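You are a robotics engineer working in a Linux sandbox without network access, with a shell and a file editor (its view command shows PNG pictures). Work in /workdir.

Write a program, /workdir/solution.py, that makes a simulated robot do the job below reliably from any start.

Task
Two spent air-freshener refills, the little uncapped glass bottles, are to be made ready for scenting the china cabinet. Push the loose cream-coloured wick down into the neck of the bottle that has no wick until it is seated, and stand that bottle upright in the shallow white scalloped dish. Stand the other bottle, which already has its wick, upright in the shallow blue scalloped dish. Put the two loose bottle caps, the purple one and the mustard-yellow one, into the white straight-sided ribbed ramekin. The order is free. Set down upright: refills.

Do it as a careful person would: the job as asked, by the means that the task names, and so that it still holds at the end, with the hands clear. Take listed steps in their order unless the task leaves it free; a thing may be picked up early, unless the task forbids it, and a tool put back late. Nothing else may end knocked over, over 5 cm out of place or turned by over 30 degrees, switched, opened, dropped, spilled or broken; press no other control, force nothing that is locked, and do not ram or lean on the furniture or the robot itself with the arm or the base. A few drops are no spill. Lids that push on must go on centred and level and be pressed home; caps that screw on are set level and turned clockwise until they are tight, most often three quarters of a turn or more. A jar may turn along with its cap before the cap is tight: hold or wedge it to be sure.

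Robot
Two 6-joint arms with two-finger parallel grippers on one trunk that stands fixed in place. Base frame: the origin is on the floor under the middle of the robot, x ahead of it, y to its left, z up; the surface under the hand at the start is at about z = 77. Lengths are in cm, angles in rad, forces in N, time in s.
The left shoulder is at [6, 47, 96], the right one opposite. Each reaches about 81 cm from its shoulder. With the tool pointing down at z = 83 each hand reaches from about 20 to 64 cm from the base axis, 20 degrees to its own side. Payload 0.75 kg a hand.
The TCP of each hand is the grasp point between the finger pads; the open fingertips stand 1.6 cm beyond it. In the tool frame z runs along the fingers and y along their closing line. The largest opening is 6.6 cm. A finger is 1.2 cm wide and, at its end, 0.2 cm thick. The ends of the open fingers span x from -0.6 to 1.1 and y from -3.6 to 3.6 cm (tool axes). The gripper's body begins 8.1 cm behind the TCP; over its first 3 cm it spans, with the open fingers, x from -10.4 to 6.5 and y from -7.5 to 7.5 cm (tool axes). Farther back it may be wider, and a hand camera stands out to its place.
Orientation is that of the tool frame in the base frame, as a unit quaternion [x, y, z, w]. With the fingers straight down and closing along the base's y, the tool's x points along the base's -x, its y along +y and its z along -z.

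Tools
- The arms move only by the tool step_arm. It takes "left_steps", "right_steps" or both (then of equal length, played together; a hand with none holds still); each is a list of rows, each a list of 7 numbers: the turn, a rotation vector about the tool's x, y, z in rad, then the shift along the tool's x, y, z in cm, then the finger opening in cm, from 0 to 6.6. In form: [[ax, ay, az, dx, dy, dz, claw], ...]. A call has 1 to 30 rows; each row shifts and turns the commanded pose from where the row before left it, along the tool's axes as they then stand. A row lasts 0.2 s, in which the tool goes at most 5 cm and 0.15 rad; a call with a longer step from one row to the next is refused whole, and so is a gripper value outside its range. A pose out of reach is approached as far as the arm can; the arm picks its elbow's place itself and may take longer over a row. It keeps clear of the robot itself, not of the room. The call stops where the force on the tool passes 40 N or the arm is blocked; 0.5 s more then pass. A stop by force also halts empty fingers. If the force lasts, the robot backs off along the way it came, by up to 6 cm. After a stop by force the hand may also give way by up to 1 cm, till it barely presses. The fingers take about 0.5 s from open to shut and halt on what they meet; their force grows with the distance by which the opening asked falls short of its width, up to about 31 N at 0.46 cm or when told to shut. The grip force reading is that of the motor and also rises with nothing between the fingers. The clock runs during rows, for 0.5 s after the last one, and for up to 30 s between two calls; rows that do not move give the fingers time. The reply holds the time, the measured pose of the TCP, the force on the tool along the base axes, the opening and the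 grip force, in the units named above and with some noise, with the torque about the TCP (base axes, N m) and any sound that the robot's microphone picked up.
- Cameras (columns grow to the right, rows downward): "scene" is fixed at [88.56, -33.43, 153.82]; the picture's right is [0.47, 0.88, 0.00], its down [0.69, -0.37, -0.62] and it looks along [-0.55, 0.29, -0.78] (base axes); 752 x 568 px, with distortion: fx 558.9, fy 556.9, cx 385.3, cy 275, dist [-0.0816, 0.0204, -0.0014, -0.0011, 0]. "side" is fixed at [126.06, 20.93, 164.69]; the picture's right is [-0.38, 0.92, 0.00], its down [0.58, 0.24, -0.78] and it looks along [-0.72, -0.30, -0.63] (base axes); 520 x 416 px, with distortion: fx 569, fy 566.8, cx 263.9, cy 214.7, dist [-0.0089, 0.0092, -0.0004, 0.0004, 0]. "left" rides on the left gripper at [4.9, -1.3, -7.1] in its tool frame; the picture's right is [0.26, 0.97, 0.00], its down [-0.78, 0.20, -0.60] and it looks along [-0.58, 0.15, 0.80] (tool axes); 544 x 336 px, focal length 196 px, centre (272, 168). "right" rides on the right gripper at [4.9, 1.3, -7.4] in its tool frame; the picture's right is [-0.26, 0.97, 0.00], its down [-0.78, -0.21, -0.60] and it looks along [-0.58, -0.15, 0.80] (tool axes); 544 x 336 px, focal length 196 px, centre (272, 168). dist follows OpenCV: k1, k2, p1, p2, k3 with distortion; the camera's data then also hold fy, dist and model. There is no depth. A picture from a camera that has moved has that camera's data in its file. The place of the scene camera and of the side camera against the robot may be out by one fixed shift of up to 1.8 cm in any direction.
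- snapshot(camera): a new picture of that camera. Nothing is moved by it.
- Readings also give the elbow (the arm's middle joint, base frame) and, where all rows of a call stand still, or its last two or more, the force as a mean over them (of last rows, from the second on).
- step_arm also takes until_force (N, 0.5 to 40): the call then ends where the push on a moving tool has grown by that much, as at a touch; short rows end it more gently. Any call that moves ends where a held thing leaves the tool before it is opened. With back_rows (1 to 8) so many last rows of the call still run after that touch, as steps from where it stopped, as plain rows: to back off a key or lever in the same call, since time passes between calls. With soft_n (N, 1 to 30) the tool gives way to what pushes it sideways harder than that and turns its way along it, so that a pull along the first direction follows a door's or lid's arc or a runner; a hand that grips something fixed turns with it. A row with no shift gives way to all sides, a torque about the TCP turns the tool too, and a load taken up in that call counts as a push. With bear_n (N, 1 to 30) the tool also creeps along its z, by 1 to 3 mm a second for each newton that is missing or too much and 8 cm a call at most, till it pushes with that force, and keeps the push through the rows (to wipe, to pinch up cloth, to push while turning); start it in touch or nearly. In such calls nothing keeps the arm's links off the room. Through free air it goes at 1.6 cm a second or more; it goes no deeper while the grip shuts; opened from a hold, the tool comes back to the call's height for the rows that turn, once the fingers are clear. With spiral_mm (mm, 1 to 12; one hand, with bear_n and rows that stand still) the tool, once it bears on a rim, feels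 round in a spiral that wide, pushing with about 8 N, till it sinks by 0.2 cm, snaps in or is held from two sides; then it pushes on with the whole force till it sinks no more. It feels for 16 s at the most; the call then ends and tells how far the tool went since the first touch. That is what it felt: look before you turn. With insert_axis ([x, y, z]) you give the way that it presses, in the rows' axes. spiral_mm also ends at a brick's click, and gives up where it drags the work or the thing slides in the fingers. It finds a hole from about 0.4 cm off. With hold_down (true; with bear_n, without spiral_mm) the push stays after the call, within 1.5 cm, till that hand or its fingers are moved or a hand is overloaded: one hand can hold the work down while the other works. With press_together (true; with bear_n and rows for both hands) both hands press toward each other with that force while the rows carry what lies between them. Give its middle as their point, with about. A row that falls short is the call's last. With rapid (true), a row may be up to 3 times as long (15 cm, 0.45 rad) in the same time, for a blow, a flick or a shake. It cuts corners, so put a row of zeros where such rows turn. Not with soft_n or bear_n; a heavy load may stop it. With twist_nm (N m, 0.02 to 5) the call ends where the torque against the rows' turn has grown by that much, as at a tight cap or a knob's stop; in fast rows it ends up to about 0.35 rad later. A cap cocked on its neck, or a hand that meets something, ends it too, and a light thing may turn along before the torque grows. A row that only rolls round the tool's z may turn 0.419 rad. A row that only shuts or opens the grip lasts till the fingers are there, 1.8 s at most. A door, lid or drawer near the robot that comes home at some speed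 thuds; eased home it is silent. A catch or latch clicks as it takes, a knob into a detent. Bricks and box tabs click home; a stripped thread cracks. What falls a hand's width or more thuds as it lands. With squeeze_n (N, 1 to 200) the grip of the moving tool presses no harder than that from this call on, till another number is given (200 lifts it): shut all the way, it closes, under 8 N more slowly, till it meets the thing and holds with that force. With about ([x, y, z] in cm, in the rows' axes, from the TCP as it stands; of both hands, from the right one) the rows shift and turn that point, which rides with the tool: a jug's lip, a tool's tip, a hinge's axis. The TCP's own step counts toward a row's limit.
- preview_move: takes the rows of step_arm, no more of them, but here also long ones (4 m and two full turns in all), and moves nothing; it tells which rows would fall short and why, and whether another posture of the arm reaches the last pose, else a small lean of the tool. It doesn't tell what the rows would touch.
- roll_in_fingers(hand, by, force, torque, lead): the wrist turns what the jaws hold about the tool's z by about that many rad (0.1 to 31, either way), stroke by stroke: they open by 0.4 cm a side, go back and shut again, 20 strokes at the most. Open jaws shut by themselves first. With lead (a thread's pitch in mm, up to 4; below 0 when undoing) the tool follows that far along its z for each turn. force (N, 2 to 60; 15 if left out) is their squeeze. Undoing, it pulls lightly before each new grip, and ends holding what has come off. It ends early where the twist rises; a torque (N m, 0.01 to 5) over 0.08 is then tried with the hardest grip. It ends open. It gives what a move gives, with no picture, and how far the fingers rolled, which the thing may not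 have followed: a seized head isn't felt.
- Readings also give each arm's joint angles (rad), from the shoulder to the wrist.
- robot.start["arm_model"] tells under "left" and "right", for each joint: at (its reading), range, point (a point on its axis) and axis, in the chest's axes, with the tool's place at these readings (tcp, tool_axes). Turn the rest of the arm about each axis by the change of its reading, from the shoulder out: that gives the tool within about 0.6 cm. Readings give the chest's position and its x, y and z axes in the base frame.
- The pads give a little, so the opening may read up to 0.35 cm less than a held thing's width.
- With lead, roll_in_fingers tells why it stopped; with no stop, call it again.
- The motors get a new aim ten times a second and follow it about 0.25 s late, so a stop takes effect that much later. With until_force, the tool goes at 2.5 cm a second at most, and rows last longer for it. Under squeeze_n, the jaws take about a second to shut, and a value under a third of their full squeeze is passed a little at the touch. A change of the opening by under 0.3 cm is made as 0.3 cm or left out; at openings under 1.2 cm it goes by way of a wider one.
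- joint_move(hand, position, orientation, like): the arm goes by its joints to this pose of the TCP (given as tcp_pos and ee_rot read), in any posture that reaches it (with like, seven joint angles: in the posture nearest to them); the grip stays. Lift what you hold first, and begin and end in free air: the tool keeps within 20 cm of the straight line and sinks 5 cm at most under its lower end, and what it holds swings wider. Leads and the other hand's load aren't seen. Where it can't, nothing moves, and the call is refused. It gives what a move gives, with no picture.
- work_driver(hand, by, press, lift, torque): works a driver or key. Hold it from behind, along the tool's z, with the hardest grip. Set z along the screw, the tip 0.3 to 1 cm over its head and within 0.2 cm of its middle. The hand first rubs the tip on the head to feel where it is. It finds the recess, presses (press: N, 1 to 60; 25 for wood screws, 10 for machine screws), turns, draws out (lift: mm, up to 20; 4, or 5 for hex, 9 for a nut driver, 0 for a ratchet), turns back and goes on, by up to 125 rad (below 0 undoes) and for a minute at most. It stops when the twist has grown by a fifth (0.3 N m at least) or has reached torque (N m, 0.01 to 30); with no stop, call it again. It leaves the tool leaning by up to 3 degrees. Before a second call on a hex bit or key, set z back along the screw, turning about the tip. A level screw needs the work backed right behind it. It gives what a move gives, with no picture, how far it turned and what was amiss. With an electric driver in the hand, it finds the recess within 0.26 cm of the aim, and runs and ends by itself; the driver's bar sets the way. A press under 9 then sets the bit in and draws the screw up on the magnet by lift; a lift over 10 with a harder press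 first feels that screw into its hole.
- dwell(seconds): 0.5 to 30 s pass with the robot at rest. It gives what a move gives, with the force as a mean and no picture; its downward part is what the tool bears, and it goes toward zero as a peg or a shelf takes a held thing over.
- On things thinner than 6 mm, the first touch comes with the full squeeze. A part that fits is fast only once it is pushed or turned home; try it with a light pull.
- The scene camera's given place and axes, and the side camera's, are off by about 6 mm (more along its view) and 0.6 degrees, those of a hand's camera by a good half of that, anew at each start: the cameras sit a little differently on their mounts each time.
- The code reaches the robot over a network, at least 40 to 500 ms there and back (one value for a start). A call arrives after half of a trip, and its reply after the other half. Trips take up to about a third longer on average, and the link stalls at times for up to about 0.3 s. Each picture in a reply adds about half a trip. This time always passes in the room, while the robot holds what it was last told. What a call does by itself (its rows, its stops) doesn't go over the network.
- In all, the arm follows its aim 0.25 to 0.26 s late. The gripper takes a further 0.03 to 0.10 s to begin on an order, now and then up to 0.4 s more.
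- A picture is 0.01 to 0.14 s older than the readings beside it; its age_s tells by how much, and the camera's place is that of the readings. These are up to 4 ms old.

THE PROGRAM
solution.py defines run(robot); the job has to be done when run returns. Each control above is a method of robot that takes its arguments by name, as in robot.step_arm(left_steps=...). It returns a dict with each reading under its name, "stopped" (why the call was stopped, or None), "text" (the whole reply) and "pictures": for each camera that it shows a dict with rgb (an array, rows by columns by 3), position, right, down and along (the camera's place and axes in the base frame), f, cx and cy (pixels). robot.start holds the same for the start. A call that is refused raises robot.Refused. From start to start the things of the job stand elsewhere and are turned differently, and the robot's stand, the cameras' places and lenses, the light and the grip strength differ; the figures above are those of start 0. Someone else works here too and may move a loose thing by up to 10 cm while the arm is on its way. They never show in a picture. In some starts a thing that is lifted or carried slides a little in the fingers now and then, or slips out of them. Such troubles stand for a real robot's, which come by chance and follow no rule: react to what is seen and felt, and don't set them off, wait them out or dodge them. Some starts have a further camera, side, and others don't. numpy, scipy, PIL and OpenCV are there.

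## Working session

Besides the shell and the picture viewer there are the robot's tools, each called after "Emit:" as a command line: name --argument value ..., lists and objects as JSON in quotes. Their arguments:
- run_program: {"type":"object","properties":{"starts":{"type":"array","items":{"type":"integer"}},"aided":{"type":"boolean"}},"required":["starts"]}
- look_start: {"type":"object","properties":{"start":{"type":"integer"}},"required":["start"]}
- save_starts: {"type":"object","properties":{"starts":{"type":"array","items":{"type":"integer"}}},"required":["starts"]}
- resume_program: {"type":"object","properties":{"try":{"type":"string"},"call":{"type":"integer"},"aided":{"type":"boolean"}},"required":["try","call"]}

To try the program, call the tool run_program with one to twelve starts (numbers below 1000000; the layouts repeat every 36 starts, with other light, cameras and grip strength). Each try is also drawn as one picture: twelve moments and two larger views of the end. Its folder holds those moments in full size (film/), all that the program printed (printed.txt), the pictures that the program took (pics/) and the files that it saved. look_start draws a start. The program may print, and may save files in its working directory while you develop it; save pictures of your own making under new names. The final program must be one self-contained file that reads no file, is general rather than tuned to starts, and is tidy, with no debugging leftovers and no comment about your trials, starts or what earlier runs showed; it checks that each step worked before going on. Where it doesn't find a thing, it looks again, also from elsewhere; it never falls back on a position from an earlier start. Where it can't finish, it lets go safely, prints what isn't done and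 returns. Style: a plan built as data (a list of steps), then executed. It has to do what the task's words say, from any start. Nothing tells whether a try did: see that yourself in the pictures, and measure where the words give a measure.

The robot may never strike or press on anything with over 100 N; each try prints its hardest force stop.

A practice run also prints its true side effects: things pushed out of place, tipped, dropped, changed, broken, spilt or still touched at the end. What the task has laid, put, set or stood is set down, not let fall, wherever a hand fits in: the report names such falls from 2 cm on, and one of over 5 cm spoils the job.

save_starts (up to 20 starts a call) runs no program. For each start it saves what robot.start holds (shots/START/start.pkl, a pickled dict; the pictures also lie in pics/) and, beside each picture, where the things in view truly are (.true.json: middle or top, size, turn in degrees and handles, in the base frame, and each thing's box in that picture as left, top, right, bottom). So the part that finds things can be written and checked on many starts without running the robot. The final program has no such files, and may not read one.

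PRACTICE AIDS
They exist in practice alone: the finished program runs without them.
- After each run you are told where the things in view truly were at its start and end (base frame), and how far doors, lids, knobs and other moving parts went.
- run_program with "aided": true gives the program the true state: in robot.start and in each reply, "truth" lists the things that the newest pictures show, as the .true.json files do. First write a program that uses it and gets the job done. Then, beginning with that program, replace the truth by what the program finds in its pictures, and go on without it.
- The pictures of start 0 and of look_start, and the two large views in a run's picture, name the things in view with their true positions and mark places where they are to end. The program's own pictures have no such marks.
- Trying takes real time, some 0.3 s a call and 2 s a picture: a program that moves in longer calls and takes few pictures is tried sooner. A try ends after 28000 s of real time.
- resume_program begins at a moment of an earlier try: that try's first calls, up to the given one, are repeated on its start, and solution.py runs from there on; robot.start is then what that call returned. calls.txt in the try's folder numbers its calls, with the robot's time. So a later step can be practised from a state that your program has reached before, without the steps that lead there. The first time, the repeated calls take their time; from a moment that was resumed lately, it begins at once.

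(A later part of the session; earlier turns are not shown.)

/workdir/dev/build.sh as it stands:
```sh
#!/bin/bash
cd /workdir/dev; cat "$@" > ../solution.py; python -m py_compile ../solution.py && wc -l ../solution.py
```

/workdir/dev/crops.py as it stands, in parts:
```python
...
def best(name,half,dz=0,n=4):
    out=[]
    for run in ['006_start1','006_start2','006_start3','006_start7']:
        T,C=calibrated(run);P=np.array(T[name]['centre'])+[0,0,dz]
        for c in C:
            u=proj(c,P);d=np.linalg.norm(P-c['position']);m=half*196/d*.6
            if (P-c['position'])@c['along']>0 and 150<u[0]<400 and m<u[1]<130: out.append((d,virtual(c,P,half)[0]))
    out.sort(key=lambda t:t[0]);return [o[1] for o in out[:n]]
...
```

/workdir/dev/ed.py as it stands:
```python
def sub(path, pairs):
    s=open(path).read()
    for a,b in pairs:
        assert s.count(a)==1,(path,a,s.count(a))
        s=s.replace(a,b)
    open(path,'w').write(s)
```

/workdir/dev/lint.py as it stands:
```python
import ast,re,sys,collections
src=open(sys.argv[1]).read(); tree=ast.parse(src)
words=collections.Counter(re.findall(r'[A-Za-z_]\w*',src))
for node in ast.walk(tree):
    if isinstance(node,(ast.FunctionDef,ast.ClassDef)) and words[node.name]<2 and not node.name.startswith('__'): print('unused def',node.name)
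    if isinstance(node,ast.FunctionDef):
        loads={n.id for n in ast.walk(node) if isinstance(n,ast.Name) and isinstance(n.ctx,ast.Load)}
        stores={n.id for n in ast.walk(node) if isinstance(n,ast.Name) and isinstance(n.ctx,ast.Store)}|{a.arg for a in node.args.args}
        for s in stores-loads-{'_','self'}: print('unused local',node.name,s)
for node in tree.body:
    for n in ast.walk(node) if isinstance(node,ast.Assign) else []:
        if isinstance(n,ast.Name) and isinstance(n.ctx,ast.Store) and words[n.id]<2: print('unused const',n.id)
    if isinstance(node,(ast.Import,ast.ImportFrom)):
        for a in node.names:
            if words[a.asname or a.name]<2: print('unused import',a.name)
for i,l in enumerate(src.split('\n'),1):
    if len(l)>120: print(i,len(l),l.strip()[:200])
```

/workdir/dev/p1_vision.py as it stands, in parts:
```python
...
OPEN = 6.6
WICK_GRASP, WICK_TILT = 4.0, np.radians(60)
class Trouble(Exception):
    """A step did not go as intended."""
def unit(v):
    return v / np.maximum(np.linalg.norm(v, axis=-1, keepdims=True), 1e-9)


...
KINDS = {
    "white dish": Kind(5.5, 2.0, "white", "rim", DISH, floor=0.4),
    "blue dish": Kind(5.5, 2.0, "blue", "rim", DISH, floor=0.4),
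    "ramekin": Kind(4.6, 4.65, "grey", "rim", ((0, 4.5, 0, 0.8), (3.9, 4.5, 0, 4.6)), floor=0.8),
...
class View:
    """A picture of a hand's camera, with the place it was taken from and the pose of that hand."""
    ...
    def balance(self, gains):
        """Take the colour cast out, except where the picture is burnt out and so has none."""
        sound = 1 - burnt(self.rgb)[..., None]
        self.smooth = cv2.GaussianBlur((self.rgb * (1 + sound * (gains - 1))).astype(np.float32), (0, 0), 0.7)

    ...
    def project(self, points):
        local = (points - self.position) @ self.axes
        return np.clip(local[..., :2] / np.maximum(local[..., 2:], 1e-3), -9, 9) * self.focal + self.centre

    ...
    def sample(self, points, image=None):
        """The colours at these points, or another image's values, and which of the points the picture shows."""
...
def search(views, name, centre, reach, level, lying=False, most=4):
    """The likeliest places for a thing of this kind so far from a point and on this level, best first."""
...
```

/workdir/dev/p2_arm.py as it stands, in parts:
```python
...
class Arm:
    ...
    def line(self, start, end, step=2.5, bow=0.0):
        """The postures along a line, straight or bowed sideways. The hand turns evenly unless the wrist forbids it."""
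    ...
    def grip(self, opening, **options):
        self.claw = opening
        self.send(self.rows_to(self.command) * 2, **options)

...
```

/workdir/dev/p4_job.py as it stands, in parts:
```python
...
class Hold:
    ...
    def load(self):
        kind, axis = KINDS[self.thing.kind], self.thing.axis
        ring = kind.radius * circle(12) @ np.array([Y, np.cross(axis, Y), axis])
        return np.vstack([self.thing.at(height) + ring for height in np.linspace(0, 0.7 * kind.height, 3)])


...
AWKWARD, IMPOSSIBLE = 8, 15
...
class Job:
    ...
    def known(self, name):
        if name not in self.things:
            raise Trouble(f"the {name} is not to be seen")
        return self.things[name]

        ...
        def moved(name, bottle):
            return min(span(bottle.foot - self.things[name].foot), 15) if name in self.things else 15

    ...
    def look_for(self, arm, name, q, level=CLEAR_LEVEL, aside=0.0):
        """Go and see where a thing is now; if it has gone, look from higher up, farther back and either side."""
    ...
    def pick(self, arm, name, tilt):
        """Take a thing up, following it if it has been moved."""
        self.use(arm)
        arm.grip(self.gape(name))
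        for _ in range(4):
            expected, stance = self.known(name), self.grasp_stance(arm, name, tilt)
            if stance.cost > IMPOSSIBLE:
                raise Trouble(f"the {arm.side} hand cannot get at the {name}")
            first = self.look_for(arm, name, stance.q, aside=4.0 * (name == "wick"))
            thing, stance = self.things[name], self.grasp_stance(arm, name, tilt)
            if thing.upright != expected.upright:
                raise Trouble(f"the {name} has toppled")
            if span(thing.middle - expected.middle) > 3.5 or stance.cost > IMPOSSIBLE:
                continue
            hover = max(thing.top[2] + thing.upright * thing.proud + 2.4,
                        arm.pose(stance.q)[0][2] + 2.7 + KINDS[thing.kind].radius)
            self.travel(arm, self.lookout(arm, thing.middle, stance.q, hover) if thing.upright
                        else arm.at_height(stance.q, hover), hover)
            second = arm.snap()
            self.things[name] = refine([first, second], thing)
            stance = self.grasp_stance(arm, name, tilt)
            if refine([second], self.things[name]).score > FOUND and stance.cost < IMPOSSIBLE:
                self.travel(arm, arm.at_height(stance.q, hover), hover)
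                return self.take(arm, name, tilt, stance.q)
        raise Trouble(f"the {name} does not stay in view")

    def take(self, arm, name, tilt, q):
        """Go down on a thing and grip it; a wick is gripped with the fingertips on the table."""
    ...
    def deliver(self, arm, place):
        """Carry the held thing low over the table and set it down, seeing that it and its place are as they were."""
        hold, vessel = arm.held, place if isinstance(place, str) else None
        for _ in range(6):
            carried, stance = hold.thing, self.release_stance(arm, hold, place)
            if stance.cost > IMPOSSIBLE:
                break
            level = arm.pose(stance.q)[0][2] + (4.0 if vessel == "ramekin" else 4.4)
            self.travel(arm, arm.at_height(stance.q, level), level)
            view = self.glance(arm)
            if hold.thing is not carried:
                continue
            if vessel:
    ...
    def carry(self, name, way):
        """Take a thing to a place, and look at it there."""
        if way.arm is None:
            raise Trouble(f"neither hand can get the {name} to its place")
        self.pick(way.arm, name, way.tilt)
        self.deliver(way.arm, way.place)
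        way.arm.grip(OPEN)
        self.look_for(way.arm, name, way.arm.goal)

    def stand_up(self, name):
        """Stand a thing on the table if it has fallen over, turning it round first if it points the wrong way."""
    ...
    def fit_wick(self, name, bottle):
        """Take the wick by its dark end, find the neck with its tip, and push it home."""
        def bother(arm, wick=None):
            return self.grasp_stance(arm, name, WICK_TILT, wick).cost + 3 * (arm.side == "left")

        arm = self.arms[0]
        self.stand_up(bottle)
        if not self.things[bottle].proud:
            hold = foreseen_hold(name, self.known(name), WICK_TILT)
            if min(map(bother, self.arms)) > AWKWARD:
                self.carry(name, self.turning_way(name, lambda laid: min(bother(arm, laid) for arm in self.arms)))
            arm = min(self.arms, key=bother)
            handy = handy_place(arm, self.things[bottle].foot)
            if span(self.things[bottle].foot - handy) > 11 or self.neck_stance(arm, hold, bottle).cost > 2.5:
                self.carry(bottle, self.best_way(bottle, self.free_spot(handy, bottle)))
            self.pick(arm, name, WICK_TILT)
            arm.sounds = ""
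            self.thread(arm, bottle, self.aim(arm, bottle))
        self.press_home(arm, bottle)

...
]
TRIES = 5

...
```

View /workdir/view/c.png

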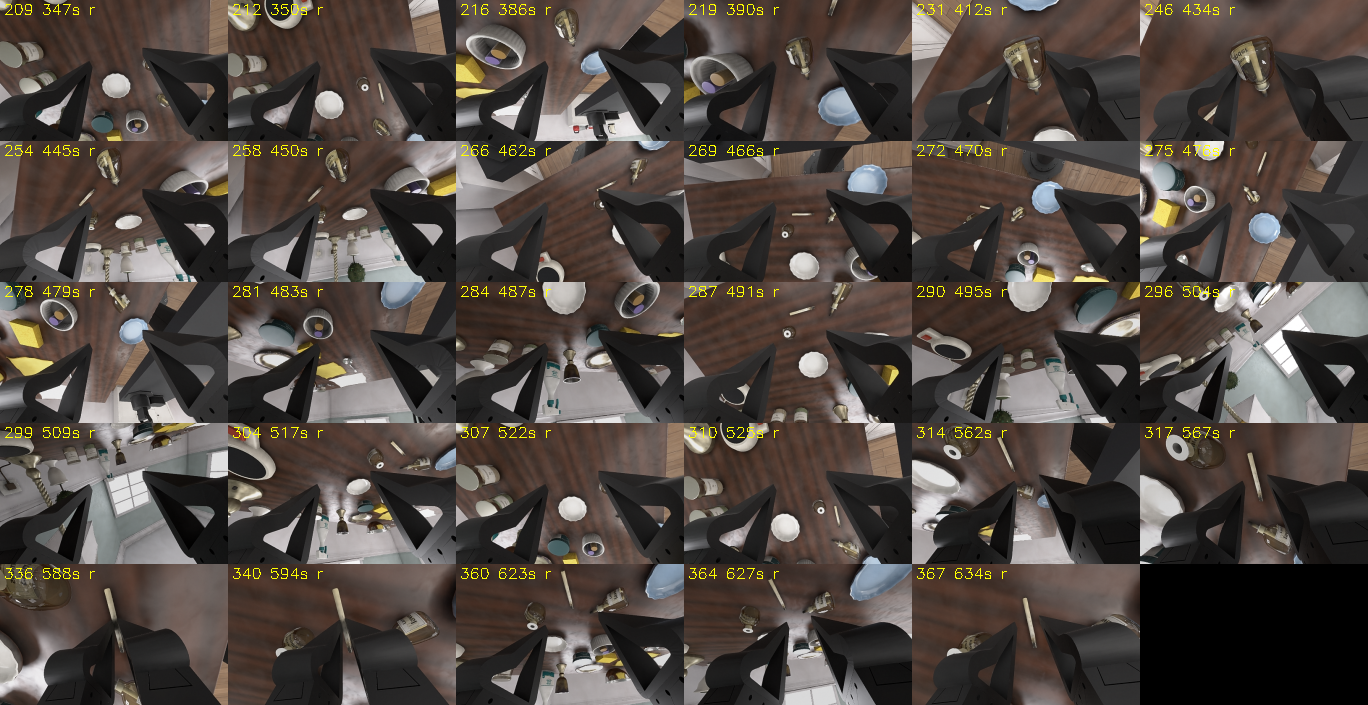

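View /workdir/runs/037_start383/film.png

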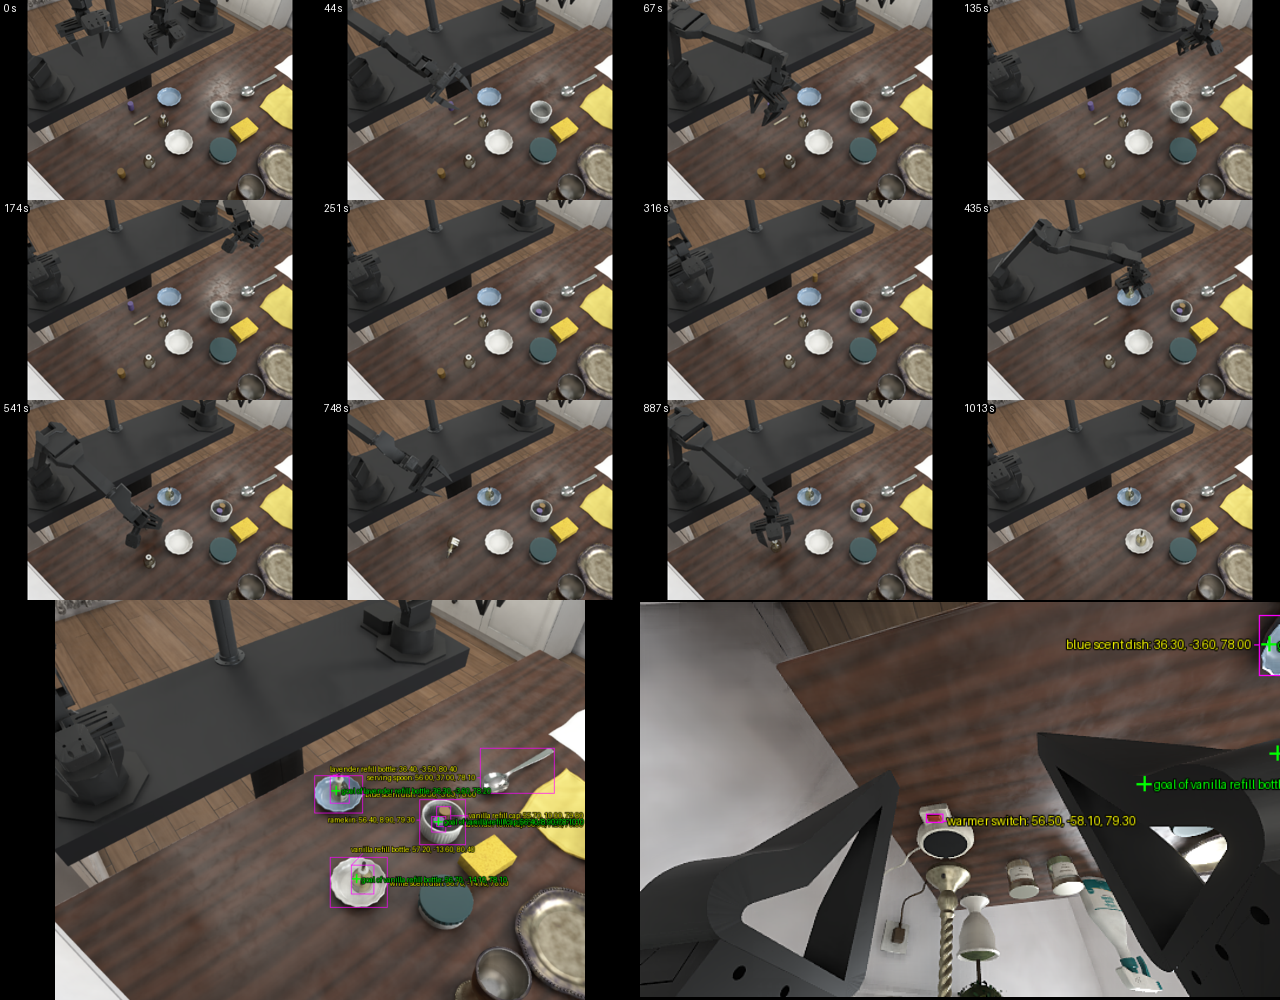

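```bash
cd /workdir/dev; awk '$4=="snapshot"{printf "%s:%d ",$1,$2}' ../runs/037_start383/calls.txt; echo; cat exp_lay2.py; grep -n "def pick" -A28 p4_job.py | head -5
```

```text
5:10 8:13 11:17 14:22 17:26 20:29 23:33 26:36 29:40 35:49 38:53 43:60 46:65 49:68 54:108 57:111 60:115 63:120 66:124 69:127 72:131 75:134 78:138 84:147 87:151 92:159 95:163 98:166 102:181 105:184 118:208 121:210 145:242 150:257 153:259 165:281 186:307 192:324 195:327 207:348 232:378 237:392 240:394 257:419 260:425 276:443 284:454 288:463 291:467 310:486 314:494 335:523 339:527 342:532 360:550 364:557 367:563 370:566 374:574 387:587 392:597 405:609 423:635 446:665 450:671 453:673 479:710 482:714 485:717 488:723 491:726 494:729 497:733 500:737 503:740 508:748 511:753 516:760 519:765 522:768 526:807 529:812 543:837 557:853 565:865 569:869 572:871 589:900 604:918 612:927 616:934 619:937 622:941 625:946 628:950 631:953 634:957 637:960 640:964 645:972 648:976 653:984 656:988 659:991 


# ---- development only: first lay some things down in awkward ways, then let the plan run
MAX_CALLS, MAX_TROUBLE = 2200, 6
_SETUPS = [
    [('purple cap', 180), ('yellow cap', 90)],
    [('wick', 0), ('purple cap', 0)],
    [('wick', -90), ('yellow cap', -60)],
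    [('bare bottle', 10), ('wick', 170)],
    [('wicked bottle', -30), ('wick', -30)],
    [('wick', -140), ('purple cap', -100)],
]
_stock = Job.take_stock; _ONCE = []
def _stock2(job):
    _stock(job)
    if _ONCE: return
    _ONCE.append(1)
    key = int(abs(job.things['ramekin'].foot[1]) * 0) + _KEY(job)
    for name, deg in _SETUPS[key % len(_SETUPS)]:
        thing = job.things[name]; best = Way()
        for arm in job.arms[:1]:
            spot = job.free_spot(handy_place(arm, thing.middle), name).foot
            for d in (0, 15, -15, 30, -30, 45, -45, 60, -60, 90, -90, 120, -120):
                axis = heading(np.radians(deg + d)); laid = replace(thing, foot=spot - axis * KINDS[thing.kind].height / 2, axis=axis).set_on(TABLE)
                for tilt in ((1.0, 0.85, -0.75) if thing.upright else TURNING_TILTS):
                    c = job.grasp_stance(arm, name, tilt).cost + job.release_stance(arm, foreseen_hold(name, thing, tilt), laid).cost
                    if c < 12: best = min(best, Way(c * 0.2 + abs(d) / 15, arm, tilt, laid))
        _R[0].note('SETUP', name, deg, best.cost, best.tilt, _fmt(best.place) if best.arm else None)
        if best.arm:
            try: job.carry(name, best)
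            except Trouble as t: print('setup trouble', t); job.make_safe()
    _R[0].note('SETUP DONE'); _stock(job)
def _KEY(job):
    c = np.array(_R[0].start['truth'][0]['centre']); T = {t['name']: np.array(t['centre']) for t in _R[0].start['truth']}
    keys = [(51.4, 1.8), (40.5, 12.5), (41.2, 12.3), (56.7, 6.1), (47.6, 7.3), (49.7, 11.9)]
    return int(np.argmin([np.linalg.norm(T['ramekin'][:2] - k) for k in keys]))
Job.take_stock = _stock2
394:    def pick(self, arm, name, tilt):
395-        """Take a thing up, following it if it has been moved."""
396-        self.use(arm)
397-        arm.grip(self.gape(name))
398-        for _ in range(4):
```

```bash
cd /workdir/dev; cat > e4.py <<'EOF'
from ed import sub
sub('p4_job.py',[
('''        """Take a thing up, following it if it has been moved."""
''','''        """Take a thing up, following it if it has been moved. Tells whether this hand could get at it."""
'''),
('''            if stance.cost > IMPOSSIBLE:
                raise Trouble(f"the {arm.side} hand cannot get at the {name}")
            first =''','''            if stance.cost > IMPOSSIBLE:
                return False
            first ='''),
('''                return self.take(arm, name, tilt, stance.q)
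''','''                self.take(arm, name, tilt, stance.q)
                return True
'''),
('''        """Take a thing to a place, and look at it there."""
''','''        """Take a thing to a place and look at it there, unless a closer look shows that another way is needed."""
'''),
('''        self.pick(way.arm, name, way.tilt)
        self.deliver(way.arm, way.place)
        way.arm.grip(OPEN)
        self.look_for(way.arm, name, way.arm.goal)
''','''        if self.pick(way.arm, name, way.tilt):
            self.deliver(way.arm, way.place)
            way.arm.grip(OPEN)
            self.look_for(way.arm, name, way.arm.goal)
'''),
('''        for _ in range(4):
            if self.known(name).upright:''','''        for _ in range(6):
            if self.known(name).upright:'''),
('''        for _ in range(4):
            self.stand_up(name)''','''        for _ in range(6):
            self.stand_up(name)'''),
('''            self.pick(arm, name, WICK_TILT)
''','''            if not self.pick(arm, name, WICK_TILT):
                raise Trouble(f"the {arm.side} hand cannot get at the {name}")
'''),
('''TRIES = 5''','''TRIES = 7'''),
])
EOF
python e4.py; cat p1_vision.py p2_arm.py p3_plan.py p4_job.py > sol.py; python lint.py sol.py; sed -n '/def fit_wick/,/def aim/p' p4_job.py
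cat > t57.py <<'EOF'
"""end of tries: oblique crops of both bottles from the last tour; the two ticks mark a seated wick's top and 1 cm above it"""
import sys,glob,json,numpy as np,cv2
from sol import *
rows=[]
for run in sys.argv[1:]:
    fs=sorted(glob.glob(f'/workdir/runs/{run}/pics/*_right.png'),key=lambda f:int(f.split('/')[-1].split('_')[0]))[-14:]
    V=[View(dict(json.load(open(f[:-3]+'json')),rgb=cv2.imread(f)[...,::-1]),None,(0*Z,np.eye(3))) for f in fs]
    row=[]
    for v in V: v.balance(np.ones(3))
    for dish in('white dish','blue dish'):
        c=np.array(json.load(open('/tmp/ends.json'))[run][dish]+[77.4]); best=[]
        for v in V:
            s=unit(c+6*Z-v.position); u,w=v.project(c+5*Z)
            if 0.3<-s[2]<0.85 and 40<u<504 and 25<w<311:
                f=search([v],'bottle',c,4,77.4,most=1)
                if f: best.append((f[0].score-0.01*np.linalg.norm(c-v.position)+0.5*s[2],v,f[0]))
        for _,v,b in sorted(best,key=lambda x:-x[0])[:2]:
            side=unit(np.cross(Z,b.foot-v.position)); a,h=np.meshgrid(np.linspace(3,-3,96),np.linspace(11,0,176))
            im=v.sample(b.foot+side*a[...,None]+Z*h[...,None],v.rgb)[0]; im=(255*np.sqrt(np.clip(im,0,255)/255)).astype(np.uint8)[...,::-1].copy()
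            for hh in(8.5,9.5): y=int((11-hh-0.35*abs(np.tan(np.arcsin(unit(b.top-v.position)[2]))))*16); cv2.line(im,(20,y),(34,y),(0,255,0) if hh<9 else (0,0,255),1)
            cv2.putText(im,run[9:]+dish[0],(2,11),0,0.4,(0,255,255),1); row.append(im)
        row+=[np.zeros((176,96,3),np.uint8)]*(-len(row)%2 if best else 2)
    rows.append(np.hstack(row))
rows+=[rows[0]*0]*(-len(rows)%3)
cv2.imwrite('/workdir/view/c.png',np.vstack([np.hstack(rows[i:i+3]) for i in range(0,len(rows),3)]))
EOF
python - <<'EOF'
import json
E={382:(56.4,-9.4,39.3,12.4),383:(57.2,-13.6,36.4,-3.5),384:(65.8,-16.3,39.7,7.1),385:(50.8,-16.5,34.1,-5.2),386:(64,-23.6,32.9,2),387:(62.2,-10.4,35.8,8.5),388:(58.8,-20.2,30.3,.4),389:(64.3,-22.9,29,3.5),390:(55.9,-25.3,31.1,-.7),391:(66.6,-18.7,27.9,5.5),392:(69.1,-20.3,40.7,7),393:(60.7,-18.3,38,3.4)}
json.dump({f'037_start{k}':{'white dish':list(v[:2]),'blue dish':list(v[2:])} for k,v in E.items()},open('/tmp/ends.json','w'))
EOF
python t57.py $(for n in $(seq 382 393); do echo 037_start$n; done)
```

```text
unused local is_seated _bottle
unused local is_seated _wick
    def fit_wick(self, name, bottle):
        """Take the wick by its dark end, find the neck with its tip, and push it home."""
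        def bother(arm, wick=None):
            return self.grasp_stance(arm, name, WICK_TILT, wick).cost + 3 * (arm.side == "left")

        arm = self.arms[0]
        self.stand_up(bottle)
        if not self.things[bottle].proud:
            hold = foreseen_hold(name, self.known(name), WICK_TILT)
            if min(map(bother, self.arms)) > AWKWARD:
                self.carry(name, self.turning_way(name, lambda laid: min(bother(arm, laid) for arm in self.arms)))
            arm = min(self.arms, key=bother)
            handy = handy_place(arm, self.things[bottle].foot)
            if span(self.things[bottle].foot - handy) > 11 or self.neck_stance(arm, hold, bottle).cost > 2.5:
                self.carry(bottle, self.best_way(bottle, self.free_spot(handy, bottle)))
            if not self.pick(arm, name, WICK_TILT):
                raise Trouble(f"the {arm.side} hand cannot get at the {name}")
            arm.sounds = ""
            self.thread(arm, bottle, self.aim(arm, bottle))
        self.press_home(arm, bottle)

    def aim(self, arm, name):
```

View /workdir/view/c.png

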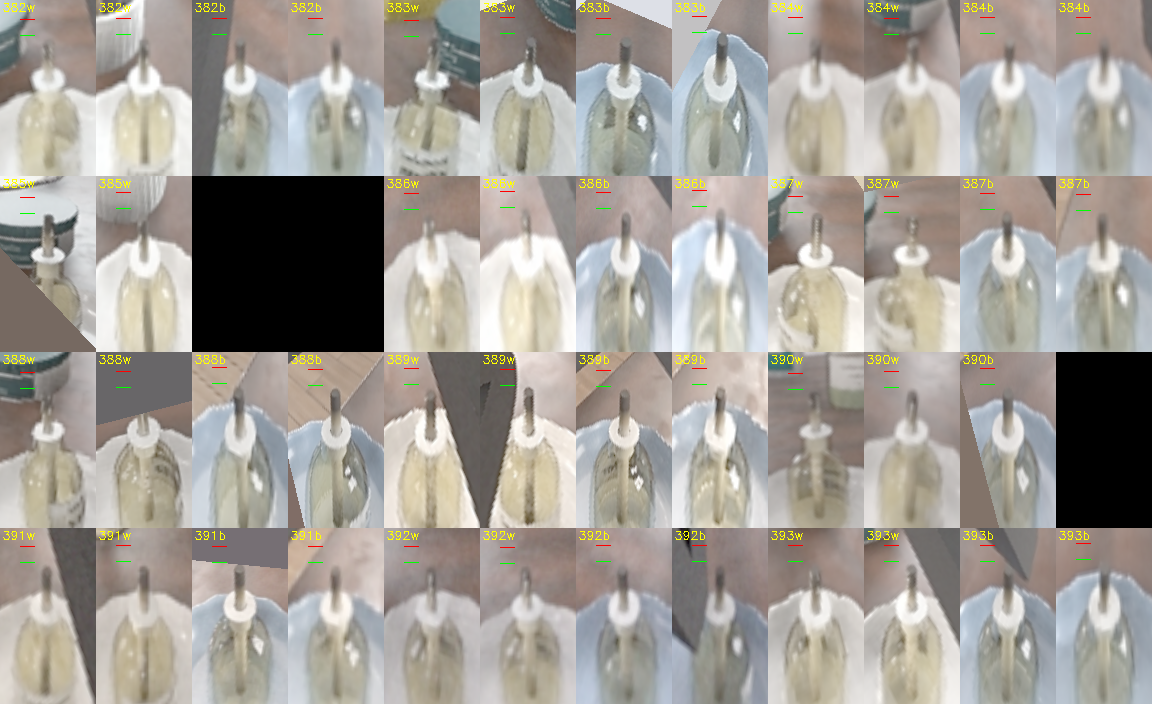

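```bash
cd /workdir/dev; ./build.sh p1_vision.py p2_arm.py p3_plan.py p4_job.py; cp ../solution.py final_b.py; diff final_a.py final_b.py | grep -c '^[<>]'
```

```text
1870 ../solution.py
26
```

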